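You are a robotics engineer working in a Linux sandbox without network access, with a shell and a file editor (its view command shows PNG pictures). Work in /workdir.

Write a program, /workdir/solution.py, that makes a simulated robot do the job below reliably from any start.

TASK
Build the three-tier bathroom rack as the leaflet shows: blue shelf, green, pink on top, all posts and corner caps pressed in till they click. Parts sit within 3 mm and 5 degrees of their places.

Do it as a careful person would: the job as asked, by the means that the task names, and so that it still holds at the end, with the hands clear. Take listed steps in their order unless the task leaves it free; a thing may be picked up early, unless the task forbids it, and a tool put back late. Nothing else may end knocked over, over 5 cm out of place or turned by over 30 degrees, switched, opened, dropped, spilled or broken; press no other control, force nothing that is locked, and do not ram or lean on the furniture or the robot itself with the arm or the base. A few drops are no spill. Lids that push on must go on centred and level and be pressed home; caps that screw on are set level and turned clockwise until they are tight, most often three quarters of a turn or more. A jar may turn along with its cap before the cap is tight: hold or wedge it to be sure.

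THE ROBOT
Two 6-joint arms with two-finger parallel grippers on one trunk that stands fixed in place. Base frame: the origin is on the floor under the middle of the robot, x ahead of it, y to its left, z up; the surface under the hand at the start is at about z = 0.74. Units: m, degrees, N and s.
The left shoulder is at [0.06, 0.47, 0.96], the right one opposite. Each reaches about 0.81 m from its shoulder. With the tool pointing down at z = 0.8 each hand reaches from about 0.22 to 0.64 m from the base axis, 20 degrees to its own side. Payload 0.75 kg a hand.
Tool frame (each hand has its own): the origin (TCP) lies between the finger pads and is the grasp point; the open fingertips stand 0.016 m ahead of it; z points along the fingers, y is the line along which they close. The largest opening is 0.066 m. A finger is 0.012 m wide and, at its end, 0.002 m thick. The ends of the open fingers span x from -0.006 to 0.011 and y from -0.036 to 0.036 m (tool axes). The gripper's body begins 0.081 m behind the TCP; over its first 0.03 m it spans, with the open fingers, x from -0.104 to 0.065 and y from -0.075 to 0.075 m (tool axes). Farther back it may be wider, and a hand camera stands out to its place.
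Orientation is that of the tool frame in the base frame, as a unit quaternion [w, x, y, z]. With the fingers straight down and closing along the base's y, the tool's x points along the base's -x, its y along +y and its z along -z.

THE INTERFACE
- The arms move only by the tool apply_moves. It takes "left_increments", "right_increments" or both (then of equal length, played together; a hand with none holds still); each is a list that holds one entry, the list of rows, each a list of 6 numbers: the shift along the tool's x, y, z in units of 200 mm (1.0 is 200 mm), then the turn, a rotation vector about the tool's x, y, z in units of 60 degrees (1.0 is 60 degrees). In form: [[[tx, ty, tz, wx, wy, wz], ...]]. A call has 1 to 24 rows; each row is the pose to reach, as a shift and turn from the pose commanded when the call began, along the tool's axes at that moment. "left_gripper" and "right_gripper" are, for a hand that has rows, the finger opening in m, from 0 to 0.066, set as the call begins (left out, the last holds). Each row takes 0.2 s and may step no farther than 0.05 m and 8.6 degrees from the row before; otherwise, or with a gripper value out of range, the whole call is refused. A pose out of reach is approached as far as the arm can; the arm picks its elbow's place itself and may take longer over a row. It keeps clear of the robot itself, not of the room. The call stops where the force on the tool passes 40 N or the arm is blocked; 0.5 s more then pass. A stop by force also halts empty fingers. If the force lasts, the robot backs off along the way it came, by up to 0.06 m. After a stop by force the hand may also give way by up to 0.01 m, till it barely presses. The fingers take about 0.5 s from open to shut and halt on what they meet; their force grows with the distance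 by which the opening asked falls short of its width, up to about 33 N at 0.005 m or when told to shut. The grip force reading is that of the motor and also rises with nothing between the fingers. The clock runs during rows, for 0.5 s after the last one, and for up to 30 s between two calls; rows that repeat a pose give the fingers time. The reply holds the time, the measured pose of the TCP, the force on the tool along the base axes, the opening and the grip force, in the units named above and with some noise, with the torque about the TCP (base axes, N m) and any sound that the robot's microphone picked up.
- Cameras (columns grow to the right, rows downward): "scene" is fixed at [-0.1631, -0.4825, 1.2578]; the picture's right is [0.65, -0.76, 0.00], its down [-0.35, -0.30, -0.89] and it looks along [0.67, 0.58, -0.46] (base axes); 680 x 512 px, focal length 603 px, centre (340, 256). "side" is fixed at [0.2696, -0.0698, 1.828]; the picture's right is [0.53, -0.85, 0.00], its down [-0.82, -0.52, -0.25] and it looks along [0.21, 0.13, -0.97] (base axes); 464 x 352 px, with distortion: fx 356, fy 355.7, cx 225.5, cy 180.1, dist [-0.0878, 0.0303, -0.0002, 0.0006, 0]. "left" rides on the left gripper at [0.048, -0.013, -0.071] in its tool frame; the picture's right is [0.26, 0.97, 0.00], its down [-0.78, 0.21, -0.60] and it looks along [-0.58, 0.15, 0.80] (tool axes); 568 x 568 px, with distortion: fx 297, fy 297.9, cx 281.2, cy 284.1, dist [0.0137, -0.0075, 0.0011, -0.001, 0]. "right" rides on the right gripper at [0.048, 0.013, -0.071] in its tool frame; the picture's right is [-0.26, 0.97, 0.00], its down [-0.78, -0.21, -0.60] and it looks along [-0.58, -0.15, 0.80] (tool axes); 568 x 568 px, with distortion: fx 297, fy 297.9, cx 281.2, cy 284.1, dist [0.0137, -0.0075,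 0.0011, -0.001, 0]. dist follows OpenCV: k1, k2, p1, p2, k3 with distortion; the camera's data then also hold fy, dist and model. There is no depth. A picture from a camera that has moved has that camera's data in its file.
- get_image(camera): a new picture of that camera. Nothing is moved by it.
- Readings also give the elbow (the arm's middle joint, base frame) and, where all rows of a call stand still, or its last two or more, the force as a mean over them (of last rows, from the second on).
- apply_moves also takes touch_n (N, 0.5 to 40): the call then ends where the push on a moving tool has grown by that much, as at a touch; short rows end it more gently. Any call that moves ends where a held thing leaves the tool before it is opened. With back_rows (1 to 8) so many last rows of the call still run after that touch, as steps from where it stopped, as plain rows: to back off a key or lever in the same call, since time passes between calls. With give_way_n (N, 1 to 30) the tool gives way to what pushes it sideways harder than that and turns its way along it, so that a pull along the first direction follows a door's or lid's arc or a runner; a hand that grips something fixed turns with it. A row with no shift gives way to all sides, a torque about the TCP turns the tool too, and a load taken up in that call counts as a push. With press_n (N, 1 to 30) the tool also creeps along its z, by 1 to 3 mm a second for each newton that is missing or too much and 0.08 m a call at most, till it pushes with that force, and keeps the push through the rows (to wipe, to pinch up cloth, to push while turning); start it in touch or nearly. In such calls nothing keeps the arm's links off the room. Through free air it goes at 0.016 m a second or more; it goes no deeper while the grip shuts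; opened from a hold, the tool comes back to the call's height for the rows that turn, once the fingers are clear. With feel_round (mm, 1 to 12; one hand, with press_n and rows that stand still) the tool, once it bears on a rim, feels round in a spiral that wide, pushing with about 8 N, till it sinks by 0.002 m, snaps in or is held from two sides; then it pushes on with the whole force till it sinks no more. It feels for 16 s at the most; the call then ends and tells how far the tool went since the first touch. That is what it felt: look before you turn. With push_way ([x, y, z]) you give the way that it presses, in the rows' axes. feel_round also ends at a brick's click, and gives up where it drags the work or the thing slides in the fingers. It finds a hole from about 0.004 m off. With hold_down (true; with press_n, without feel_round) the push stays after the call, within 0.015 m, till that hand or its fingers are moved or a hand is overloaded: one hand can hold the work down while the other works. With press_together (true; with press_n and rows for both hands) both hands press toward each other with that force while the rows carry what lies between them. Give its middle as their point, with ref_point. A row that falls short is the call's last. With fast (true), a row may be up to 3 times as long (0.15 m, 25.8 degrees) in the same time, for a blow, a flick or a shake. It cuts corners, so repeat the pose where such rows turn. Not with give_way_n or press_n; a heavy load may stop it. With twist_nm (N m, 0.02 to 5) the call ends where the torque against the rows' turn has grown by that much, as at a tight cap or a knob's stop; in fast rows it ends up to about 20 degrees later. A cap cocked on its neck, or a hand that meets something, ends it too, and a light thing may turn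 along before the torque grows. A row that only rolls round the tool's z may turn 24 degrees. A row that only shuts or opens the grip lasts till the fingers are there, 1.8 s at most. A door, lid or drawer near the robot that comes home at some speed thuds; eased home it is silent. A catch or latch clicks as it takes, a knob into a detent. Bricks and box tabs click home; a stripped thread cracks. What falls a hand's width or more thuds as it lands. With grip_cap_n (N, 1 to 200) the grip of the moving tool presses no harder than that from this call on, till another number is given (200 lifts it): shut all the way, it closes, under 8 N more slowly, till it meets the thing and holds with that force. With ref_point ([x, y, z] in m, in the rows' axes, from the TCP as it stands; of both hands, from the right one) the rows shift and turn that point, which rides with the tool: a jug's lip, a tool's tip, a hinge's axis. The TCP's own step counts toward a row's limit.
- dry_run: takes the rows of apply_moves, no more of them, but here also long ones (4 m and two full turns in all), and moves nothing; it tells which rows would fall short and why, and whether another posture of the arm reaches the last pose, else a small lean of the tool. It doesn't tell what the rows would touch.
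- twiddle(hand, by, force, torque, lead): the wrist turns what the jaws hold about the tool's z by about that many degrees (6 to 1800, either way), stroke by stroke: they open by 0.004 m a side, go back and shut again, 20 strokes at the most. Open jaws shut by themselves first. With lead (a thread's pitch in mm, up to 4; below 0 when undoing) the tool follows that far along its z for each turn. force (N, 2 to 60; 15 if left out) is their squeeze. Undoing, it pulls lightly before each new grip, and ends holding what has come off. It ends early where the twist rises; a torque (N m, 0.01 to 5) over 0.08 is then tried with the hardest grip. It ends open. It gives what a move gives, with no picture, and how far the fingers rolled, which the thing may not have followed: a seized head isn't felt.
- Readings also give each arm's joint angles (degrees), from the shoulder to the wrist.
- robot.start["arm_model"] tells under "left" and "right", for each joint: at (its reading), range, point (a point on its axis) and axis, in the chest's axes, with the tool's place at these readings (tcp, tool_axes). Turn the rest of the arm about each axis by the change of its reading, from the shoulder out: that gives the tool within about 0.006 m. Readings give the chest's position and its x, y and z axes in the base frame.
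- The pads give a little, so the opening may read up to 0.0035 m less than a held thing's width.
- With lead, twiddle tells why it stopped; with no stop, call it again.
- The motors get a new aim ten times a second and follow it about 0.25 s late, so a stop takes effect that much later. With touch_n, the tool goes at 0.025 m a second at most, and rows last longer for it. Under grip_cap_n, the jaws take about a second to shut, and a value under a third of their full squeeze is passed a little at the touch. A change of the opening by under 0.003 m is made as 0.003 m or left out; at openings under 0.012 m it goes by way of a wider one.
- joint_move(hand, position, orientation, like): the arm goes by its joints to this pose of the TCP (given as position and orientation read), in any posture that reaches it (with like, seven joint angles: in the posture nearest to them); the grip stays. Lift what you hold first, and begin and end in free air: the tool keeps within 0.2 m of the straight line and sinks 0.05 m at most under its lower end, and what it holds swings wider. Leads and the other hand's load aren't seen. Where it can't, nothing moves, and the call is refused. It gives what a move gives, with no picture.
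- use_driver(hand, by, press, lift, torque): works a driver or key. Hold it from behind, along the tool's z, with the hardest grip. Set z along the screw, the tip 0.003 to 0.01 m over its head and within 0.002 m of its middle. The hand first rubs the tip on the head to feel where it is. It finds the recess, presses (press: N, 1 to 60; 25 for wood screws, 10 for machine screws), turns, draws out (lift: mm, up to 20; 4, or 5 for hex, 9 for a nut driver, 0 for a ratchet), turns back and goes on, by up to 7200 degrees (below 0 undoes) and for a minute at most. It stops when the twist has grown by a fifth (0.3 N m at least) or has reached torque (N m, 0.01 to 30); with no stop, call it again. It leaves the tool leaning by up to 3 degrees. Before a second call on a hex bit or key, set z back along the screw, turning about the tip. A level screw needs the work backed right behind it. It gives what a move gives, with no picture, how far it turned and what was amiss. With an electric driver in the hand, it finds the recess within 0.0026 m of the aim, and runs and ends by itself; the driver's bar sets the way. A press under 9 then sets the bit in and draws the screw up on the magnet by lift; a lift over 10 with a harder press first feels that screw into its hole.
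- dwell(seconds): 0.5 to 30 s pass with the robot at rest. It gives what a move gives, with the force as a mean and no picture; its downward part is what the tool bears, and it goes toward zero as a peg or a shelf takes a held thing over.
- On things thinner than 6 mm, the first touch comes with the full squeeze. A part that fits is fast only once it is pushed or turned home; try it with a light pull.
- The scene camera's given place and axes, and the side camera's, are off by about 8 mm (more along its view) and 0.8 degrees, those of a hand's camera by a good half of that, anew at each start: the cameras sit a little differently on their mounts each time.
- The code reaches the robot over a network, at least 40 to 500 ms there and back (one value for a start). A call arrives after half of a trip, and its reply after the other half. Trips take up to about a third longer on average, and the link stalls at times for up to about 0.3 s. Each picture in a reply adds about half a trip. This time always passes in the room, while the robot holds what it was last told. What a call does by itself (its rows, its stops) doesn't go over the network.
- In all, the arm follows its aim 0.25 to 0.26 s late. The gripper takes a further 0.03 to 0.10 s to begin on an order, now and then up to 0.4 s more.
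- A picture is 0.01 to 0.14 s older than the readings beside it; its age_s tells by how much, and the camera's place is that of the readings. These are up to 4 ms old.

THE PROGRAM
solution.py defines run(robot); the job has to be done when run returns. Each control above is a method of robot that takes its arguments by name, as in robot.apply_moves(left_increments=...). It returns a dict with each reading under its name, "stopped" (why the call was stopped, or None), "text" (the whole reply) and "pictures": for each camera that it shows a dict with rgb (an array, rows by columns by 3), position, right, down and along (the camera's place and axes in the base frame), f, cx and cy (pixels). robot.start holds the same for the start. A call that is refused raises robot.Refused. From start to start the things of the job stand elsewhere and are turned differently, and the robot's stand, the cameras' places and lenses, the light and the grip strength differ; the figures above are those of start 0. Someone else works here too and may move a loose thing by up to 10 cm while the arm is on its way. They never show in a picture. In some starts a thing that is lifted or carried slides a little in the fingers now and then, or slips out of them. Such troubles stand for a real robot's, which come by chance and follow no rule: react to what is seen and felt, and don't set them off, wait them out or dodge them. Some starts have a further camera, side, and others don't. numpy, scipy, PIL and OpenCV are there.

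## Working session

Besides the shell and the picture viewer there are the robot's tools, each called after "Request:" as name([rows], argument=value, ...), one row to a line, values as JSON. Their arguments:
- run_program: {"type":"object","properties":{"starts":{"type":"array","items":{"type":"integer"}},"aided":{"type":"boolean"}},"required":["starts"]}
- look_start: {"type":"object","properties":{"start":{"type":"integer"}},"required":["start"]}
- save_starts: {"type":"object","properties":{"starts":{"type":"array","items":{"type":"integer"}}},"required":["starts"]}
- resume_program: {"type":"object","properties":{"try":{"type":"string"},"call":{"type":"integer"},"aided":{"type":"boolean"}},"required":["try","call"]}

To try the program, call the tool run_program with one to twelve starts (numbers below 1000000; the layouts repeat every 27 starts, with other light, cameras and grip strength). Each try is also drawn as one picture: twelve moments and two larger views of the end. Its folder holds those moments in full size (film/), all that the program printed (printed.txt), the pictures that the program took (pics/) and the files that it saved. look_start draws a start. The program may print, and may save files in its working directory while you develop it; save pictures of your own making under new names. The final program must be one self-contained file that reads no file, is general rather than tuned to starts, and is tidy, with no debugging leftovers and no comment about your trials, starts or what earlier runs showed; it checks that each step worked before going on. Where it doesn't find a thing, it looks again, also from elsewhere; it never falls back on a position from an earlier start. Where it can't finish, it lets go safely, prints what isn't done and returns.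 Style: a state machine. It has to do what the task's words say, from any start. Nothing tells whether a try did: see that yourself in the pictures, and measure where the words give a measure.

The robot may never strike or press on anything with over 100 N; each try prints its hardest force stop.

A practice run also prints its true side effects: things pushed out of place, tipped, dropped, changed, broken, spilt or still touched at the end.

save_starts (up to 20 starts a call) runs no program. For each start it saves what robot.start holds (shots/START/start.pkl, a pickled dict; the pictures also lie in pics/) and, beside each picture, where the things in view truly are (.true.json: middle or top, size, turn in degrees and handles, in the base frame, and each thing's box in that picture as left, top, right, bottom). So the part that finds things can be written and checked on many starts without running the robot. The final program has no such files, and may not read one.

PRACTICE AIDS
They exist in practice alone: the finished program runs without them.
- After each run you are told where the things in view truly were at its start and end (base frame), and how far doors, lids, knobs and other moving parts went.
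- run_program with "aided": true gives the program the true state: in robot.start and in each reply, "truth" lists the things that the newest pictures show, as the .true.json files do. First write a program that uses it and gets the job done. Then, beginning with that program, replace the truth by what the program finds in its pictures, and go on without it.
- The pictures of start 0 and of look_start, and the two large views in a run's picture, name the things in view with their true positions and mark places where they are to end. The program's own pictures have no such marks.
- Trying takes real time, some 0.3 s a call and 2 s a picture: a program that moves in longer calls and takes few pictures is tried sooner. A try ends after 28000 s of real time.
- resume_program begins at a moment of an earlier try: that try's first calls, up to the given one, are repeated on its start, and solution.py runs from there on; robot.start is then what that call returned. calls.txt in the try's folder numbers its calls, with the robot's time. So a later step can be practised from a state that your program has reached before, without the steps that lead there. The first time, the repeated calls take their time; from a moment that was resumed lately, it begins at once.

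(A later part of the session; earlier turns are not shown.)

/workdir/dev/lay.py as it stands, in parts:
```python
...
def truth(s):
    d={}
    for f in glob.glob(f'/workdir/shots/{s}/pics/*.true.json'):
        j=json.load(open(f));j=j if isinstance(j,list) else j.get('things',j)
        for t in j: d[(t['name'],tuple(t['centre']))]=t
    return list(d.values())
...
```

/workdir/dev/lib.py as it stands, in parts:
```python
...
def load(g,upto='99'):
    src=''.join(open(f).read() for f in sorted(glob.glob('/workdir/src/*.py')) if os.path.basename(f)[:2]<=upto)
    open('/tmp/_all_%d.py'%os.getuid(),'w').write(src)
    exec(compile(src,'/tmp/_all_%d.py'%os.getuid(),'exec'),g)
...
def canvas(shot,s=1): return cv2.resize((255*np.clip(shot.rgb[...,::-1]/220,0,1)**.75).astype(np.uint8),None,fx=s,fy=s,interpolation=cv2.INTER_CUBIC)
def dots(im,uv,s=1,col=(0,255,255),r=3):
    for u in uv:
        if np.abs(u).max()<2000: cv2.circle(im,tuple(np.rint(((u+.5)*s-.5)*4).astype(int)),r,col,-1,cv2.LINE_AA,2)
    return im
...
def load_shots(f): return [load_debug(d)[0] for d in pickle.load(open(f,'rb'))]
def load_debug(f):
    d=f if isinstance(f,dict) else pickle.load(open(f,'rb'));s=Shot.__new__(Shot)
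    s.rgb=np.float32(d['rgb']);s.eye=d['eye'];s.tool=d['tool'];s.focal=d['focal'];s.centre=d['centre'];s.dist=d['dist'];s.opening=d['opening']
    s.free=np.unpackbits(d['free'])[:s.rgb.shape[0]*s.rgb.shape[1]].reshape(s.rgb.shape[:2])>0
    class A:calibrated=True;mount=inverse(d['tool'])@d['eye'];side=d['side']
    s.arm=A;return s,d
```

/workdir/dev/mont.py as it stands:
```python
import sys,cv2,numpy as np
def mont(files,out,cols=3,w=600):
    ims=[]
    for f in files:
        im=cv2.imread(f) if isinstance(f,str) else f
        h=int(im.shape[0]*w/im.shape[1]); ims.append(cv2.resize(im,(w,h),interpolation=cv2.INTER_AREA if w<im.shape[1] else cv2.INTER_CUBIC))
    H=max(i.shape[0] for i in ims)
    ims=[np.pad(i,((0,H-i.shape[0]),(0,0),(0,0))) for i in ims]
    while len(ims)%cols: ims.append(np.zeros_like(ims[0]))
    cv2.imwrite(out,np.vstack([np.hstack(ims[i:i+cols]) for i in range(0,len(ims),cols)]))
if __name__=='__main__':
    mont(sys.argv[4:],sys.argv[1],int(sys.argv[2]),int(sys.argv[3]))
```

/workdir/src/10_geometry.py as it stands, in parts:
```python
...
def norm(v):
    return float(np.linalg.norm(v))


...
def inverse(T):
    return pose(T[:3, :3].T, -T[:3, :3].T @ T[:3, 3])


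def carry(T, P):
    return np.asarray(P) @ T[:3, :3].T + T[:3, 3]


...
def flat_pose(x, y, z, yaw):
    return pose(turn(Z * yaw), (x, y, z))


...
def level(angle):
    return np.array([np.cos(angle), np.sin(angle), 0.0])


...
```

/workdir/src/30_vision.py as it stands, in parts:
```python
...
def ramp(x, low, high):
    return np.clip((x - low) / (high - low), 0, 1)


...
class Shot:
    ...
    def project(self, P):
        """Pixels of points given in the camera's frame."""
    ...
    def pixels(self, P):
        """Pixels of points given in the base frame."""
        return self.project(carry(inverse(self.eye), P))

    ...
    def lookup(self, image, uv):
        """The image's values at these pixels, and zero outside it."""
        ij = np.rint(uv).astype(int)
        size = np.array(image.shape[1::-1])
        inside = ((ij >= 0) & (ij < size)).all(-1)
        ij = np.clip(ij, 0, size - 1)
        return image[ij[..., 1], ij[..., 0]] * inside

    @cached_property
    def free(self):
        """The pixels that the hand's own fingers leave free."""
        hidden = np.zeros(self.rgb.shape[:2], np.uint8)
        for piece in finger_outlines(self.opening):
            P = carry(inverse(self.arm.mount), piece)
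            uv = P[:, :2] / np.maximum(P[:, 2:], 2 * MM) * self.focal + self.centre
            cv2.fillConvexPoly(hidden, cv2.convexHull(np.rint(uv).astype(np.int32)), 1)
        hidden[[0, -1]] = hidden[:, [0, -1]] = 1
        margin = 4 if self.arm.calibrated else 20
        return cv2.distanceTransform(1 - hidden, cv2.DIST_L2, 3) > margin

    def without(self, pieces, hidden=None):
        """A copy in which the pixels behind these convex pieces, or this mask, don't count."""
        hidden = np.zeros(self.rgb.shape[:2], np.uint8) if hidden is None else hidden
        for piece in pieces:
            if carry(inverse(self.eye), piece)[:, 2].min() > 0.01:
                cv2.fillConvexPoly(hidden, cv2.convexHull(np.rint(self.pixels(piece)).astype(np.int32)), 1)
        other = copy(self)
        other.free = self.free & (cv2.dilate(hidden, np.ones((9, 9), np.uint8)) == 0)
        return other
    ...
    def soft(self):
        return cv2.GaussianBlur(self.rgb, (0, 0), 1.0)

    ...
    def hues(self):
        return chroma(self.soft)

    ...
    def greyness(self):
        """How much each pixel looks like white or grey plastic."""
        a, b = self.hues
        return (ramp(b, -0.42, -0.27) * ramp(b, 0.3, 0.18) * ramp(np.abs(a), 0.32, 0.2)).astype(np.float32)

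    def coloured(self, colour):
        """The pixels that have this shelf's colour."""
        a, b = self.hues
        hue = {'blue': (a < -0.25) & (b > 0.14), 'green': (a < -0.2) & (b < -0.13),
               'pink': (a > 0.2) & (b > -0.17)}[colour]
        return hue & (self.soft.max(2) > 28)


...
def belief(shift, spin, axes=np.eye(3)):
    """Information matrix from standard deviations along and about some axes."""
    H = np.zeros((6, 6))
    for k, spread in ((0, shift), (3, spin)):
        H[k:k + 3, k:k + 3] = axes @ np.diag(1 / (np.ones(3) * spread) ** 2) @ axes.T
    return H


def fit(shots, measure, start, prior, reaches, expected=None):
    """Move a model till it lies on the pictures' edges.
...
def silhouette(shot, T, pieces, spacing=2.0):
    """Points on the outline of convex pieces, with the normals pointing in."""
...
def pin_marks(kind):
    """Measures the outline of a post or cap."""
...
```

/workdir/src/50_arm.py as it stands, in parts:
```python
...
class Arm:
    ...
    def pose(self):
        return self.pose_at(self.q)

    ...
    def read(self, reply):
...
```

View /workdir/v/a.png

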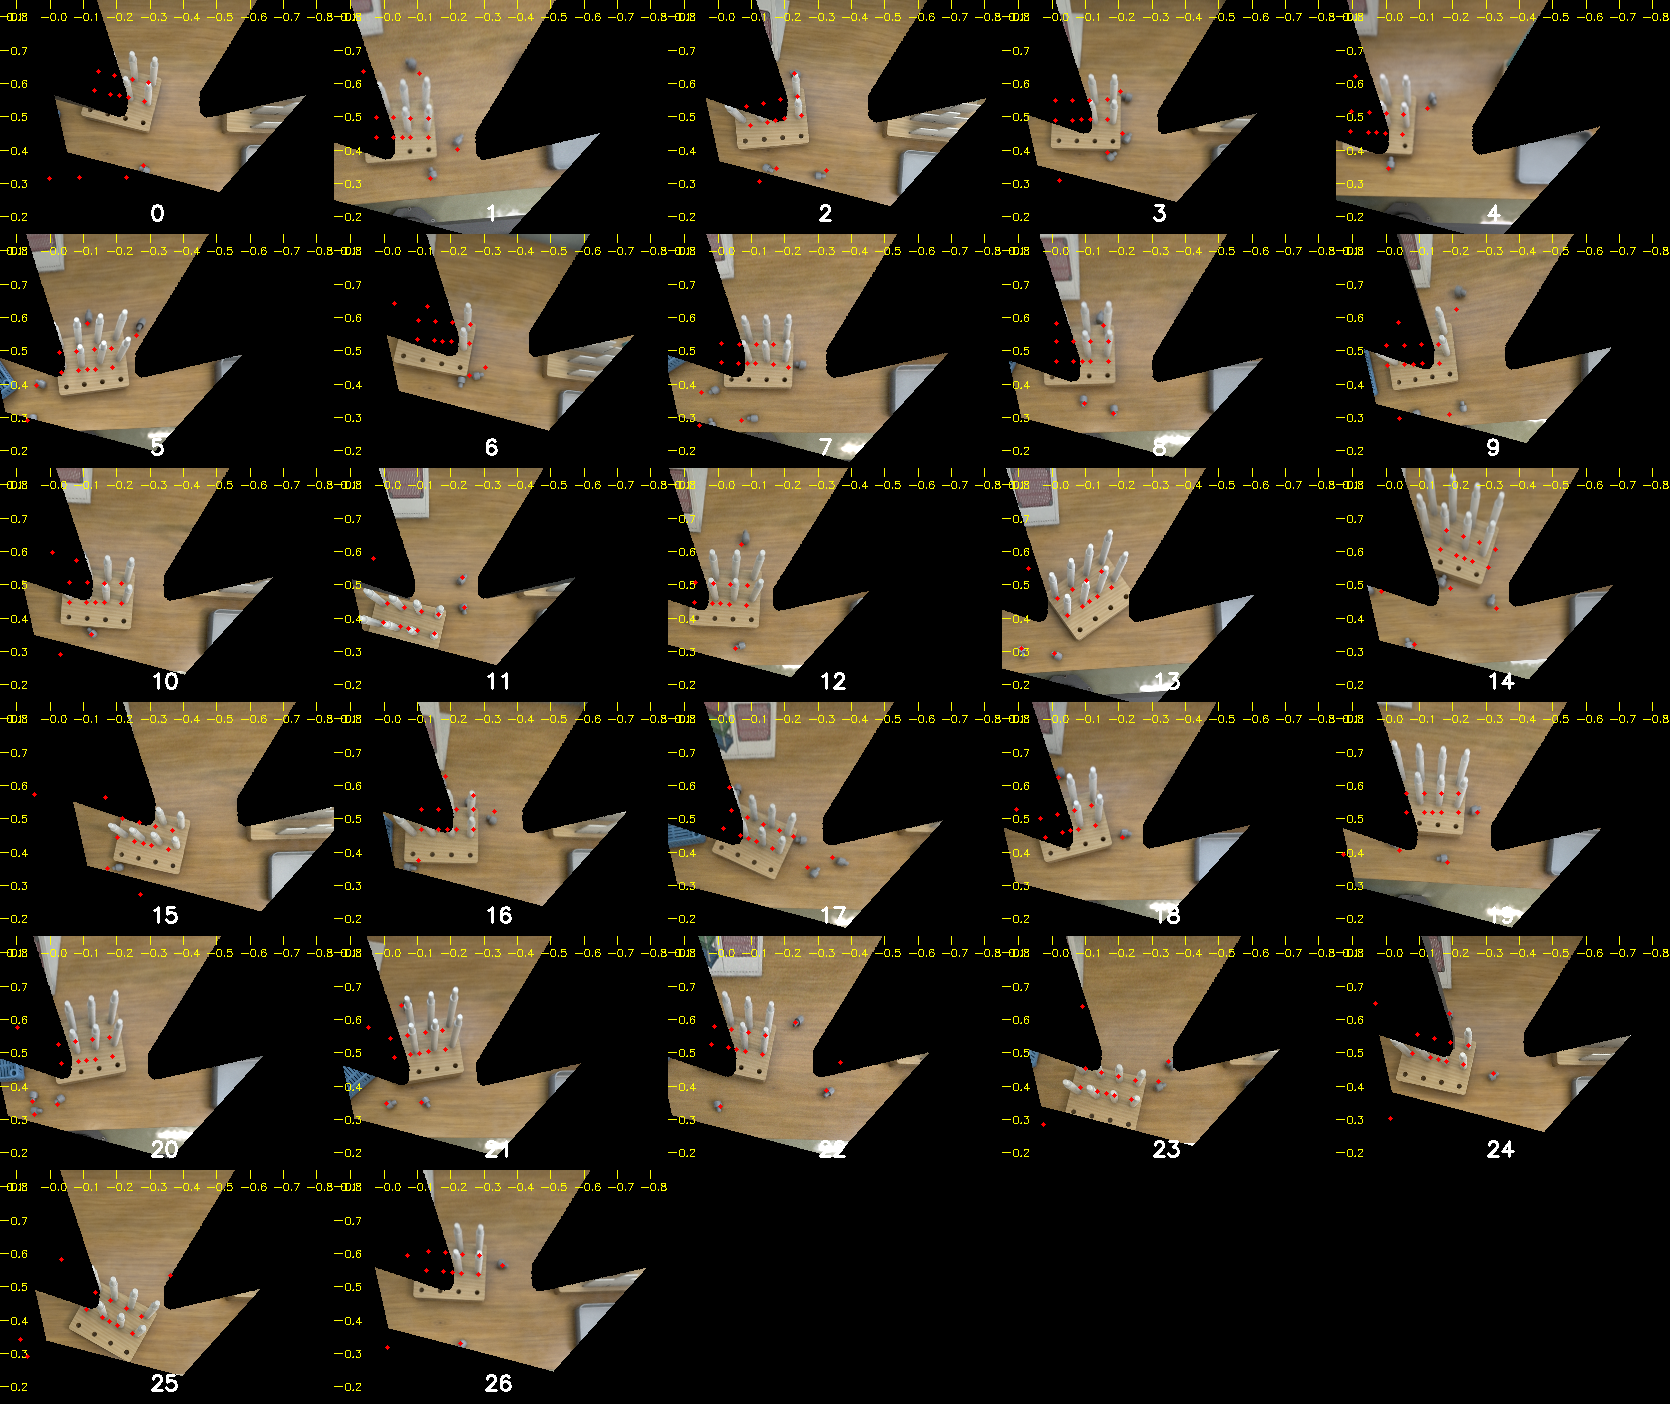

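```bash
cd /workdir; cat > src/72_chart.py <<'EOF'
# ------------------------------------------------------- charting the table

CELL = 2 * MM


class Chart:
    """Lays what many pictures show on level planes over a patch of the table."""

    def __init__(self, low, high):
        self.low = np.array(low, float)
        self.cells = np.stack(np.meshgrid(*(np.arange(a, b, CELL) for a, b in zip(low, high)), [0.0],
                                          indexing='ij'), -1)[:, :, 0].astype(np.float32)

    def layer(self, shots, feature, height):
        """Each cell's mean of a feature over the pictures that show it, and how well they show it."""
        total, cover = np.zeros((2, *self.cells.shape[:2]), np.float32)
        for shot in shots:
            eye = shot.eye[:3, 3]
            near = tuple(slice(*np.clip((eye[k] + np.array([-0.5, 0.5]) - self.low[k]) / CELL, 0, None).astype(int))
                         for k in (0, 1))
            P = carry(inverse(shot.eye), self.cells[near] + height * Z)
            uv = shot.project(P)
            weight = shot.lookup(shot.free, uv) * (P[..., 2] > 0.05) * (
                0.1 * max(eye[2] - height, 0) / np.linalg.norm(P, axis=-1) ** 3)
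            total[near] += weight * shot.lookup(getattr(shot, feature), uv)
            cover[near] += weight
        return total / (cover + 0.05), cover
EOF
python3 - <<'EOF'
import re
p='/workdir/src/30_vision.py';s=open(p).read()
s=s.replace('''    def coloured(self, colour):''','''    @cached_property
    def woodness(self):
        a, b = self.hues
        return (ramp(a, 0.06, 0.12) * ramp(b, -0.2, -0.3)).astype(np.float32)

    @cached_property
    def darkness(self):
        """How much each pixel looks like a hole in wood."""
        red = self.soft[..., 0]
        around = cv2.medianBlur(np.clip(red, 1, 255).astype(np.uint8), 41)
        return (ramp(red / around, 0.7, 0.45) * ramp(self.hues[0], -0.05, 0.1)).astype(np.float32)

    def coloured(self, colour):''')
open(p,'w').write(s)
EOF
cat > dev/t_layers.py <<'EOF'
from lib import *
def data(r,which=('cal','sweep')):
    sh=[]
    for f in which:
        if os.path.exists(f'runs/{r}/{f}.pkl'):sh+=load_shots(f'runs/{r}/{f}.pkl')
    return sh
def show(m): return cv2.cvtColor((255*np.clip(m[::-1,::-1],0,1)).astype(np.uint8),cv2.COLOR_GRAY2BGR)
if __name__=='__main__':
    ims=[]
    for r in sys.argv[1:]:
        sh=data(r,('sweep',));c=Chart((.14,-.6),(.86,1.0));t0=time.time()
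        w,cov=c.layer(sh,'woodness',TABLE);print(time.time()-t0)
        g,_=c.layer(sh,'greyness',TABLE+.01)
        p=np.min([c.layer(sh,'greyness',STAND_TOP+h)[0] for h in(.012,.035,.058)],0)
        d,_=c.layer(sh,'darkness',STAND_TOP)
        im=show(p);im[...,2]=np.maximum(im[...,2],show(d)[...,0])
        ims+=[show(w),show(g),im,show(cov/6)]
    mont(ims,'v/a.png',2,800)
EOF
python3 dev/t_layers.py 024_start0 024_start8
```

```text
0.5406074523925781
0.41753721237182617
```

View /workdir/v/a.png

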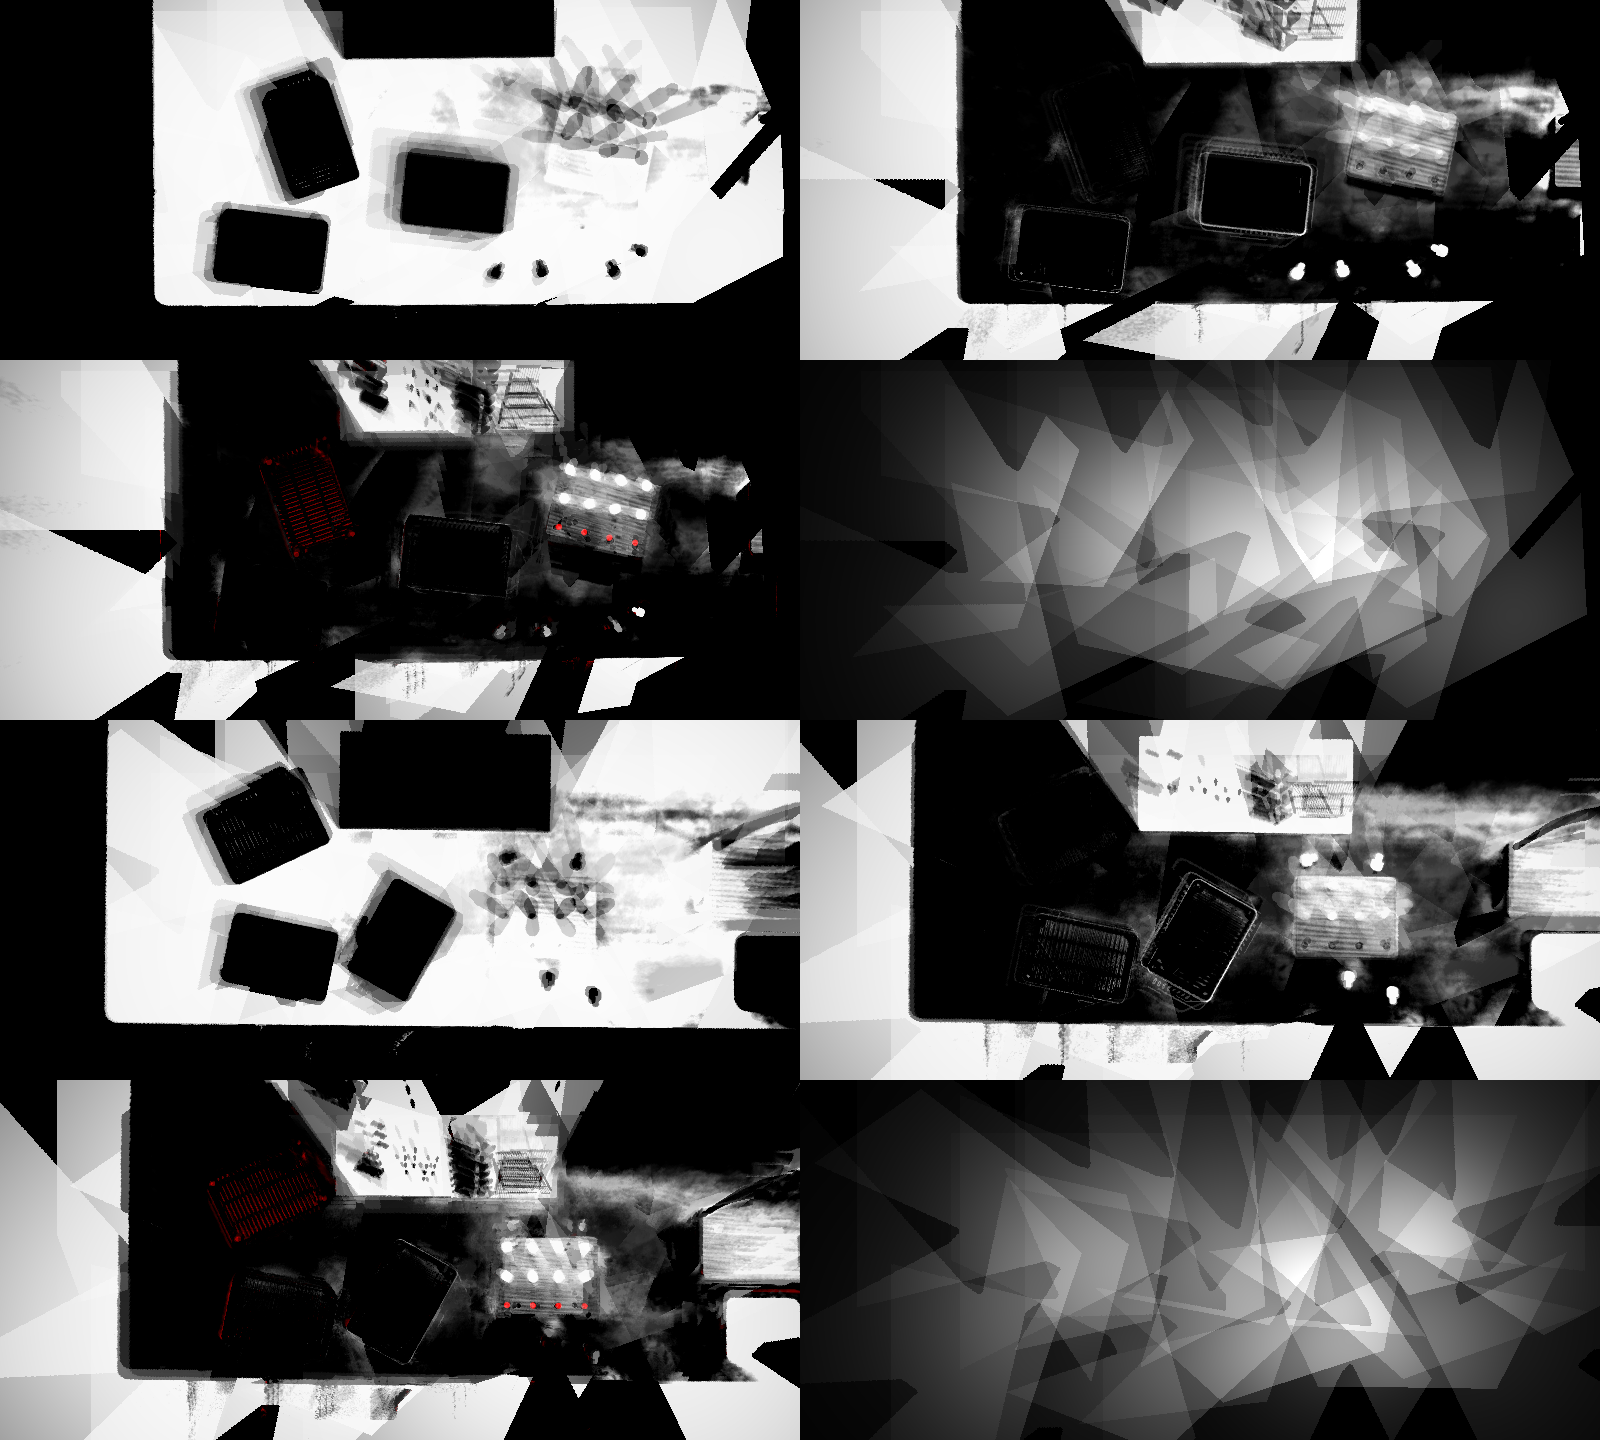

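```bash
cd /workdir; cat > dev/t_hue.py <<'EOF'
from t_layers import *
for r in ('024_start0','024_start6','024_start8','024_start18'):
    sh=data(r,('sweep',));tr=pickle.load(open(f'runs/{r}/truth.pkl','rb'))[0]
    st=[t for t in tr if t['name']=='post stand'][0];S=flat_pose(*st['centre'][:2],STAND_TOP,st['yaw']*DEG)
    pts={'post':[np.r_[t['centre'][:2],z] for t in tr if t['name']=='rack post' for z in(.78,.80,.82)],
     'cap':[np.array(t['centre'])-level(t['yaw']*DEG)*.005 for t in tr if t['name']=='corner cap'],
     'peg':[np.array(t['centre'])+level(t['yaw']*DEG)*.01 for t in tr if t['name']=='corner cap'],
     'stand':carry(S,[[x,y,0] for x in(-.052,0,.052) for y in(-.07,.07)]),
     'glare':[[x,y,TABLE] for x in(.3,.4,.65,.7) for y in(-.36,-.4)]}
    print(r)
    for k,P in pts.items():
        v=[]
        for s in sh:
            uv=s.pixels(np.array(P));ok=s.lookup(s.free,uv)&(np.linalg.norm(np.array(P)-s.eye[:3,3],axis=1)<.45)
            a,b=s.hues;v+=list(np.c_[s.lookup(a,uv),s.lookup(b,uv),s.lookup(a-b,uv),s.lookup(s.soft[...,1],uv)][ok])
        print('  ',k,len(v),*np.percentile(v,[3,25,50,75,97],axis=0).T)
EOF
python3 dev/t_hue.py
```

```text
024_start0
   post 104 [-0.03  0.02  0.03  0.04  0.06] [-0.14 -0.11 -0.09 -0.06 -0.  ] [-0.03  0.07  0.12  0.15  0.19] [ 90.43 106.92 121.33 138.33 168.93]
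   cap 11 [-0.07 -0.05 -0.04 -0.04 -0.03] [0.02 0.03 0.03 0.04 0.08] [-0.15 -0.09 -0.08 -0.06 -0.06] [ 91.96  94.73 102.47 108.74 118.09]
   peg 12 [-0.07 -0.06 -0.05 -0.04 -0.03] [0.01 0.03 0.04 0.05 0.09] [-0.16 -0.11 -0.09 -0.07 -0.05] [ 69.44  77.16  85.58  89.84 114.61]
   stand 24 [-0.02  0.09  0.13  0.16  0.17] [-0.37 -0.34 -0.28 -0.21 -0.02] [0.01 0.3  0.41 0.5  0.53] [ 87.12 103.52 113.68 125.2  146.25]
   glare 13 [0.07 0.19 0.21 0.26 0.28] [-0.57 -0.5  -0.35 -0.33 -0.14] [0.21 0.52 0.55 0.75 0.85] [ 82.69  90.98  94.44  97.51 100.34]
024_start6
   post 100 [-0.03 -0.    0.02  0.04  0.07] [-0.13 -0.1  -0.07 -0.04  0.  ] [-0.03  0.04  0.09  0.14  0.21] [ 90.61 115.62 128.74 143.74 171.98]
   cap 18 [-0.1  -0.07 -0.06 -0.04 -0.01] [-0.03  0.04  0.05  0.07  0.08] [-0.18 -0.14 -0.11 -0.08  0.01] [ 75.81  87.9   98.33 120.47 133.58]
   peg 18 [-0.07 -0.05 -0.04  0.02  0.27] [-0.54 -0.07  0.02  0.05  0.08] [-0.15 -0.1  -0.07  0.09  0.81] [ 55.85  71.65  78.78  95.99 127.8 ]
   stand 28 [-0.03  0.09  0.14  0.15  0.16] [-0.38 -0.36 -0.32 -0.24  0.  ] [-0.03  0.34  0.46  0.51  0.54] [ 83.94 111.58 125.63 138.98 171.27]
   glare 14 [0.18 0.19 0.2  0.21 0.25] [-0.49 -0.43 -0.35 -0.32 -0.28] [0.46 0.52 0.55 0.63 0.73] [ 93.   102.35 105.8  119.06 127.56]
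024_start8
   post 86 [-0.06 -0.03  0.01  0.03  0.06] [-0.13 -0.08 -0.06 -0.01  0.04] [-0.1  -0.02  0.07  0.12  0.19] [ 86.79 118.77 134.73 153.9  191.02]
   cap 15 [-0.09 -0.08 -0.07 -0.05  0.02] [-0.09  0.03  0.07  0.07  0.08] [-0.17 -0.16 -0.15 -0.09  0.1 ] [ 77.41  92.3  101.78 112.42 133.34]
   peg 16 [-0.08 -0.06 -0.05 -0.03  0.02] [-0.06  0.01  0.02  0.05  0.08] [-0.16 -0.1  -0.07 -0.04  0.08] [ 63.41  89.26  94.82 117.71 164.64]
   stand 23 [-0.    0.13  0.14  0.15  0.17] [-0.37 -0.35 -0.32 -0.27 -0.06] [0.06 0.4  0.46 0.51 0.53] [102.8  113.04 129.97 135.73 154.73]
   glare 19 [0.18 0.19 0.21 0.23 0.26] [-0.48 -0.4  -0.35 -0.31 -0.3 ] [0.48 0.5  0.57 0.63 0.74] [100.82 112.3  116.03 123.31 132.5 ]
024_start18
   post 119 [-0.06 -0.03 -0.    0.02  0.05] [-0.11 -0.06 -0.03  0.    0.05] [-0.11 -0.03  0.03  0.09  0.15] [ 97.92 132.72 145.99 160.86 235.17]
   cap 19 [-0.1  -0.08 -0.08 -0.05 -0.04] [0.02 0.05 0.06 0.07 0.08] [-0.17 -0.15 -0.14 -0.1  -0.06] [ 79.48  93.11 109.26 120.71 143.67]
   peg 20 [-0.1  -0.07 -0.05 -0.04  0.02] [-0.05  0.02  0.05  0.06  0.09] [-0.18 -0.14 -0.1  -0.06  0.07] [ 59.99  73.12  94.11 108.52 118.56]
   stand 27 [-0.05  0.12  0.13  0.14  0.15] [-0.32 -0.3  -0.29 -0.26  0.04] [-0.09  0.39  0.42  0.44  0.47] [108.21 122.29 163.12 179.1  201.27]
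   glare 19 [0.19 0.2  0.21 0.22 0.23] [-0.51 -0.45 -0.4  -0.33 -0.29] [0.48 0.54 0.62 0.66 0.74] [103.95 107.93 116.5  133.89 142.46]
```

```bash
cd /workdir; cat > dev/t_grey.py <<'EOF'
from lib import *
fs=sorted(glob.glob('runs/0*/d[0-9]*.pkl'));out=[]
for f in fs:
    s,d=load_debug(f)
    if d['what'] not in('post','cap'):continue
    kind=POST if d['what']=='post' else CAP;T=d['found']
    P,N=silhouette(s,inverse(s.eye)@T,kind.pieces,3);uv=s.pixels(carry(T,P));ok=s.lookup(s.free,uv+3*N)&s.lookup(s.free,uv-3*N)
    a,b=s.hues;wi=s.lookup(a-b,uv+3*N)[ok];wo=s.lookup(a-b,uv-3*N)[ok]
    print(f[5:],d['tag'],d['what'],ok.sum(),'in',np.percentile(wi,[5,25,50,75,95]),'out',np.percentile(wo,[5,25,50,75,95]))
EOF
python3 dev/t_grey.py | tail -50
```

```text
017_start4/d005.pkl pick post 76 in [-0.07 -0.06 -0.    0.17  0.25] out [0.36 0.47 0.52 0.64 0.71]
017_start4/d006.pkl gauge post 89 in [-0.06 -0.03  0.05  0.17  0.2 ] out [0.38 0.47 0.63 0.74 0.78]
017_start4/d007.pkl gauge post 88 in [-0.2  -0.13 -0.07 -0.01  0.02] out [-0.93 -0.79 -0.7  -0.65 -0.5 ]
017_start4/d009.pkl pick post 95 in [-0.05 -0.03  0.05  0.17  0.27] out [0.42 0.48 0.54 0.59 0.67]
017_start4/d010.pkl gauge post 98 in [-0.06  0.01  0.05  0.19  0.25] out [0.43 0.48 0.58 0.71 0.8 ]
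017_start4/d011.pkl take post 73 in [-0.1  -0.07 -0.06 -0.04  0.02] out [-0.14 -0.13  0.49  0.63  0.7 ]
018_start4/d001.pkl take post 74 in [-0.1  -0.07 -0.06 -0.03  0.01] out [-0.15 -0.13  0.51  0.67  0.73]
018_start4/d002.pkl gauge post 86 in [-0.12 -0.09 -0.07 -0.04 -0.  ] out [-1.03 -0.87 -0.73 -0.65 -0.51]
018_start4/d004.pkl pick post 94 in [-0.09 -0.08  0.12  0.19  0.23] out [0.39 0.44 0.47 0.5  0.52]
018_start4/d005.pkl gauge post 101 in [-0.11 -0.06  0.09  0.15  0.18] out [0.38 0.44 0.48 0.53 0.78]
018_start4/d006.pkl gauge post 102 in [-0.18 -0.12 -0.06 -0.03  0.01] out [-1.24 -1.02 -0.93 -0.85 -0.69]
018_start4/d008.pkl pick post 75 in [-0.08 -0.07  0.01  0.22  0.29] out [0.36 0.4  0.45 0.52 0.56]
018_start4/d009.pkl gauge post 87 in [-0.09 -0.04  0.06  0.2   0.23] out [0.4  0.44 0.53 0.61 0.77]
018_start4/d010.pkl gauge post 87 in [-0.17 -0.13 -0.09 -0.07 -0.03] out [-0.95 -0.87 -0.79 -0.7  -0.46]
018_start4/d012.pkl gauge post 82 in [-0.17 -0.13 -0.09 -0.08 -0.02] out [-0.98 -0.87 -0.73 -0.63 -0.42]
018_start4/d014.pkl gauge post 77 in [-0.18 -0.15 -0.09 -0.08 -0.02] out [-1.01 -0.9  -0.77 -0.65 -0.54]
018_start4/d016.pkl gauge post 71 in [-0.16 -0.13 -0.09 -0.08 -0.01] out [-0.98 -0.9  -0.84 -0.63 -0.46]
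018_start4/d018.pkl gauge post 70 in [-0.17 -0.13 -0.08 -0.08 -0.03] out [-1.02 -0.91 -0.83 -0.64 -0.4 ]
021_start4/d004.pkl pick post 82 in [-0.08 -0.06  0.01  0.18  0.23] out [0.36 0.38 0.43 0.46 0.5 ]
021_start4/d005.pkl pick post 72 in [-0.07 -0.06 -0.02  0.1   0.2 ] out [0.39 0.41 0.44 0.48 0.51]
021_start4/d006.pkl gauge post 88 in [-0.05 -0.03 -0.    0.08  0.19] out [0.35 0.42 0.45 0.47 0.55]
021_start4/d007.pkl gauge post 90 in [-0.15 -0.12 -0.1  -0.04 -0.01] out [-0.82 -0.57  0.64  0.71  0.79]
021_start4/d009.pkl pick post 77 in [-0.08 -0.07  0.    0.23  0.28] out [0.39 0.43 0.45 0.5  0.54]
021_start4/d010.pkl pick post 73 in [-0.07 -0.06 -0.01  0.12  0.27] out [0.37 0.42 0.44 0.48 0.53]
021_start4/d011.pkl gauge post 86 in [-0.05 -0.02  0.02  0.09  0.24] out [0.36 0.41 0.45 0.49 0.67]
021_start4/d012.pkl gauge post 86 in [-0.16 -0.13 -0.1  -0.08  0.02] out [-0.99 -0.76 -0.13  0.12  0.56]
021_start4/d014.pkl pick post 79 in [-0.07 -0.05  0.    0.14  0.2 ] out [0.24 0.41 0.43 0.46 0.53]
021_start4/d015.pkl pick post 75 in [-0.07 -0.06  0.    0.13  0.25] out [0.37 0.42 0.44 0.47 0.53]
021_start4/d016.pkl gauge post 93 in [-0.04 -0.02  0.02  0.08  0.18] out [0.17 0.39 0.42 0.45 0.49]
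021_start4/d017.pkl gauge post 93 in [-0.31 -0.13 -0.08 -0.02  0.05] out [-0.91 -0.17  0.51  0.62  0.66]
021_start4/d019.pkl pick post 97 in [-0.08 -0.06  0.17  0.24  0.3 ] out [0.36 0.4  0.44 0.48 0.54]
021_start4/d020.pkl gauge post 102 in [-0.1  -0.04  0.16  0.2   0.24] out [0.11 0.39 0.43 0.46 0.85]
021_start4/d021.pkl gauge post 102 in [-0.26 -0.15 -0.09 -0.02  0.  ] out [-0.94  0.02  0.49  0.58  0.61]
022_start4/d004.pkl pick cap 81 in [-0.13 -0.11  0.13  0.68  0.88] out [-0.14  0.4   0.71  0.82  0.87]
023_start4/d006.pkl pick cap 65 in [-0.12 -0.08  0.05  0.11  0.21] out [0.38 0.47 0.55 0.69 0.82]
023_start4/d007.pkl gauge cap 23 in [-0.15 -0.14 -0.13  0.15  0.23] out [0.31 0.34 0.37 0.5  0.54]
023_start4/d008.pkl take cap 60 in [-0.2  -0.18 -0.16 -0.13 -0.1 ] out [-0.13  0.37  0.55  0.65  0.71]
023_start4/d009.pkl gauge cap 52 in [-0.25 -0.23 -0.15 -0.13 -0.06] out [-0.91 -0.69  0.16  0.22  0.66]
023_start4/d012.pkl pick cap 68 in [0.43 0.45 0.49 0.54 0.57] out [0.42 0.45 0.49 0.53 0.62]
```

```bash
cd /workdir; python3 - <<'EOF'
p='/workdir/src/30_vision.py';s=open(p).read()
s=s.replace("""        return (ramp(b, -0.42, -0.27) * ramp(b, 0.3, 0.18) * ramp(np.abs(a), 0.32, 0.2)).astype(np.float32)""",
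"""        return (ramp(a - b, 0.42, 0.24) * ramp(a - b, -0.5, -0.32) * ramp(np.abs(a), 0.28, 0.16)).astype(np.float32)""")
open(p,'w').write(s)
EOF
cat > dev/t_capv.py <<'EOF'
from lib import *
ims=[]
for n in(6,7,8,9):
    s,d=load_debug(f'runs/023_start4/d{n:03d}.pkl');T=d['found']
    f=fit([s],pin_marks(CAP),T,belief((2*MM,2*MM,2*MM),3*DEG),(8,5,3,2,2));print(n,f.share,f.hits,gap(f.pose,T)/np.repeat([MM,DEG],3))
    c=s.pixels(f.pose[:3,3]).astype(int);k=4
    im=canvas(s,k);raw=im.copy();dots(im,s.pixels(carry(f.pose,silhouette(s,inverse(s.eye)@f.pose,CAP.pieces,2)[0])),k)
    for i in(raw,im):ims.append(cv2.getRectSubPix(i,(520,520),tuple(map(float,c*k))))
mont(ims[0::2]+ims[1::2],'v/a.png',4,420)
EOF
python3 dev/t_capv.py
```

```text
6 0.8849679 85.84189 [ 0.18  0.08 -0.26 -0.1  -0.45 -0.11]
7 0.86573666 33.76373 [ 0.04  0.22 -0.06  0.   -0.06 -0.6 ]
8 0.9747716 87.72945 [-0.01 -0.09 -0.09 -0.28  0.15  0.11]
9 0.96153843 75.0 [ 0.04 -0.08  0.   -0.91 -0.52 -0.67]
```

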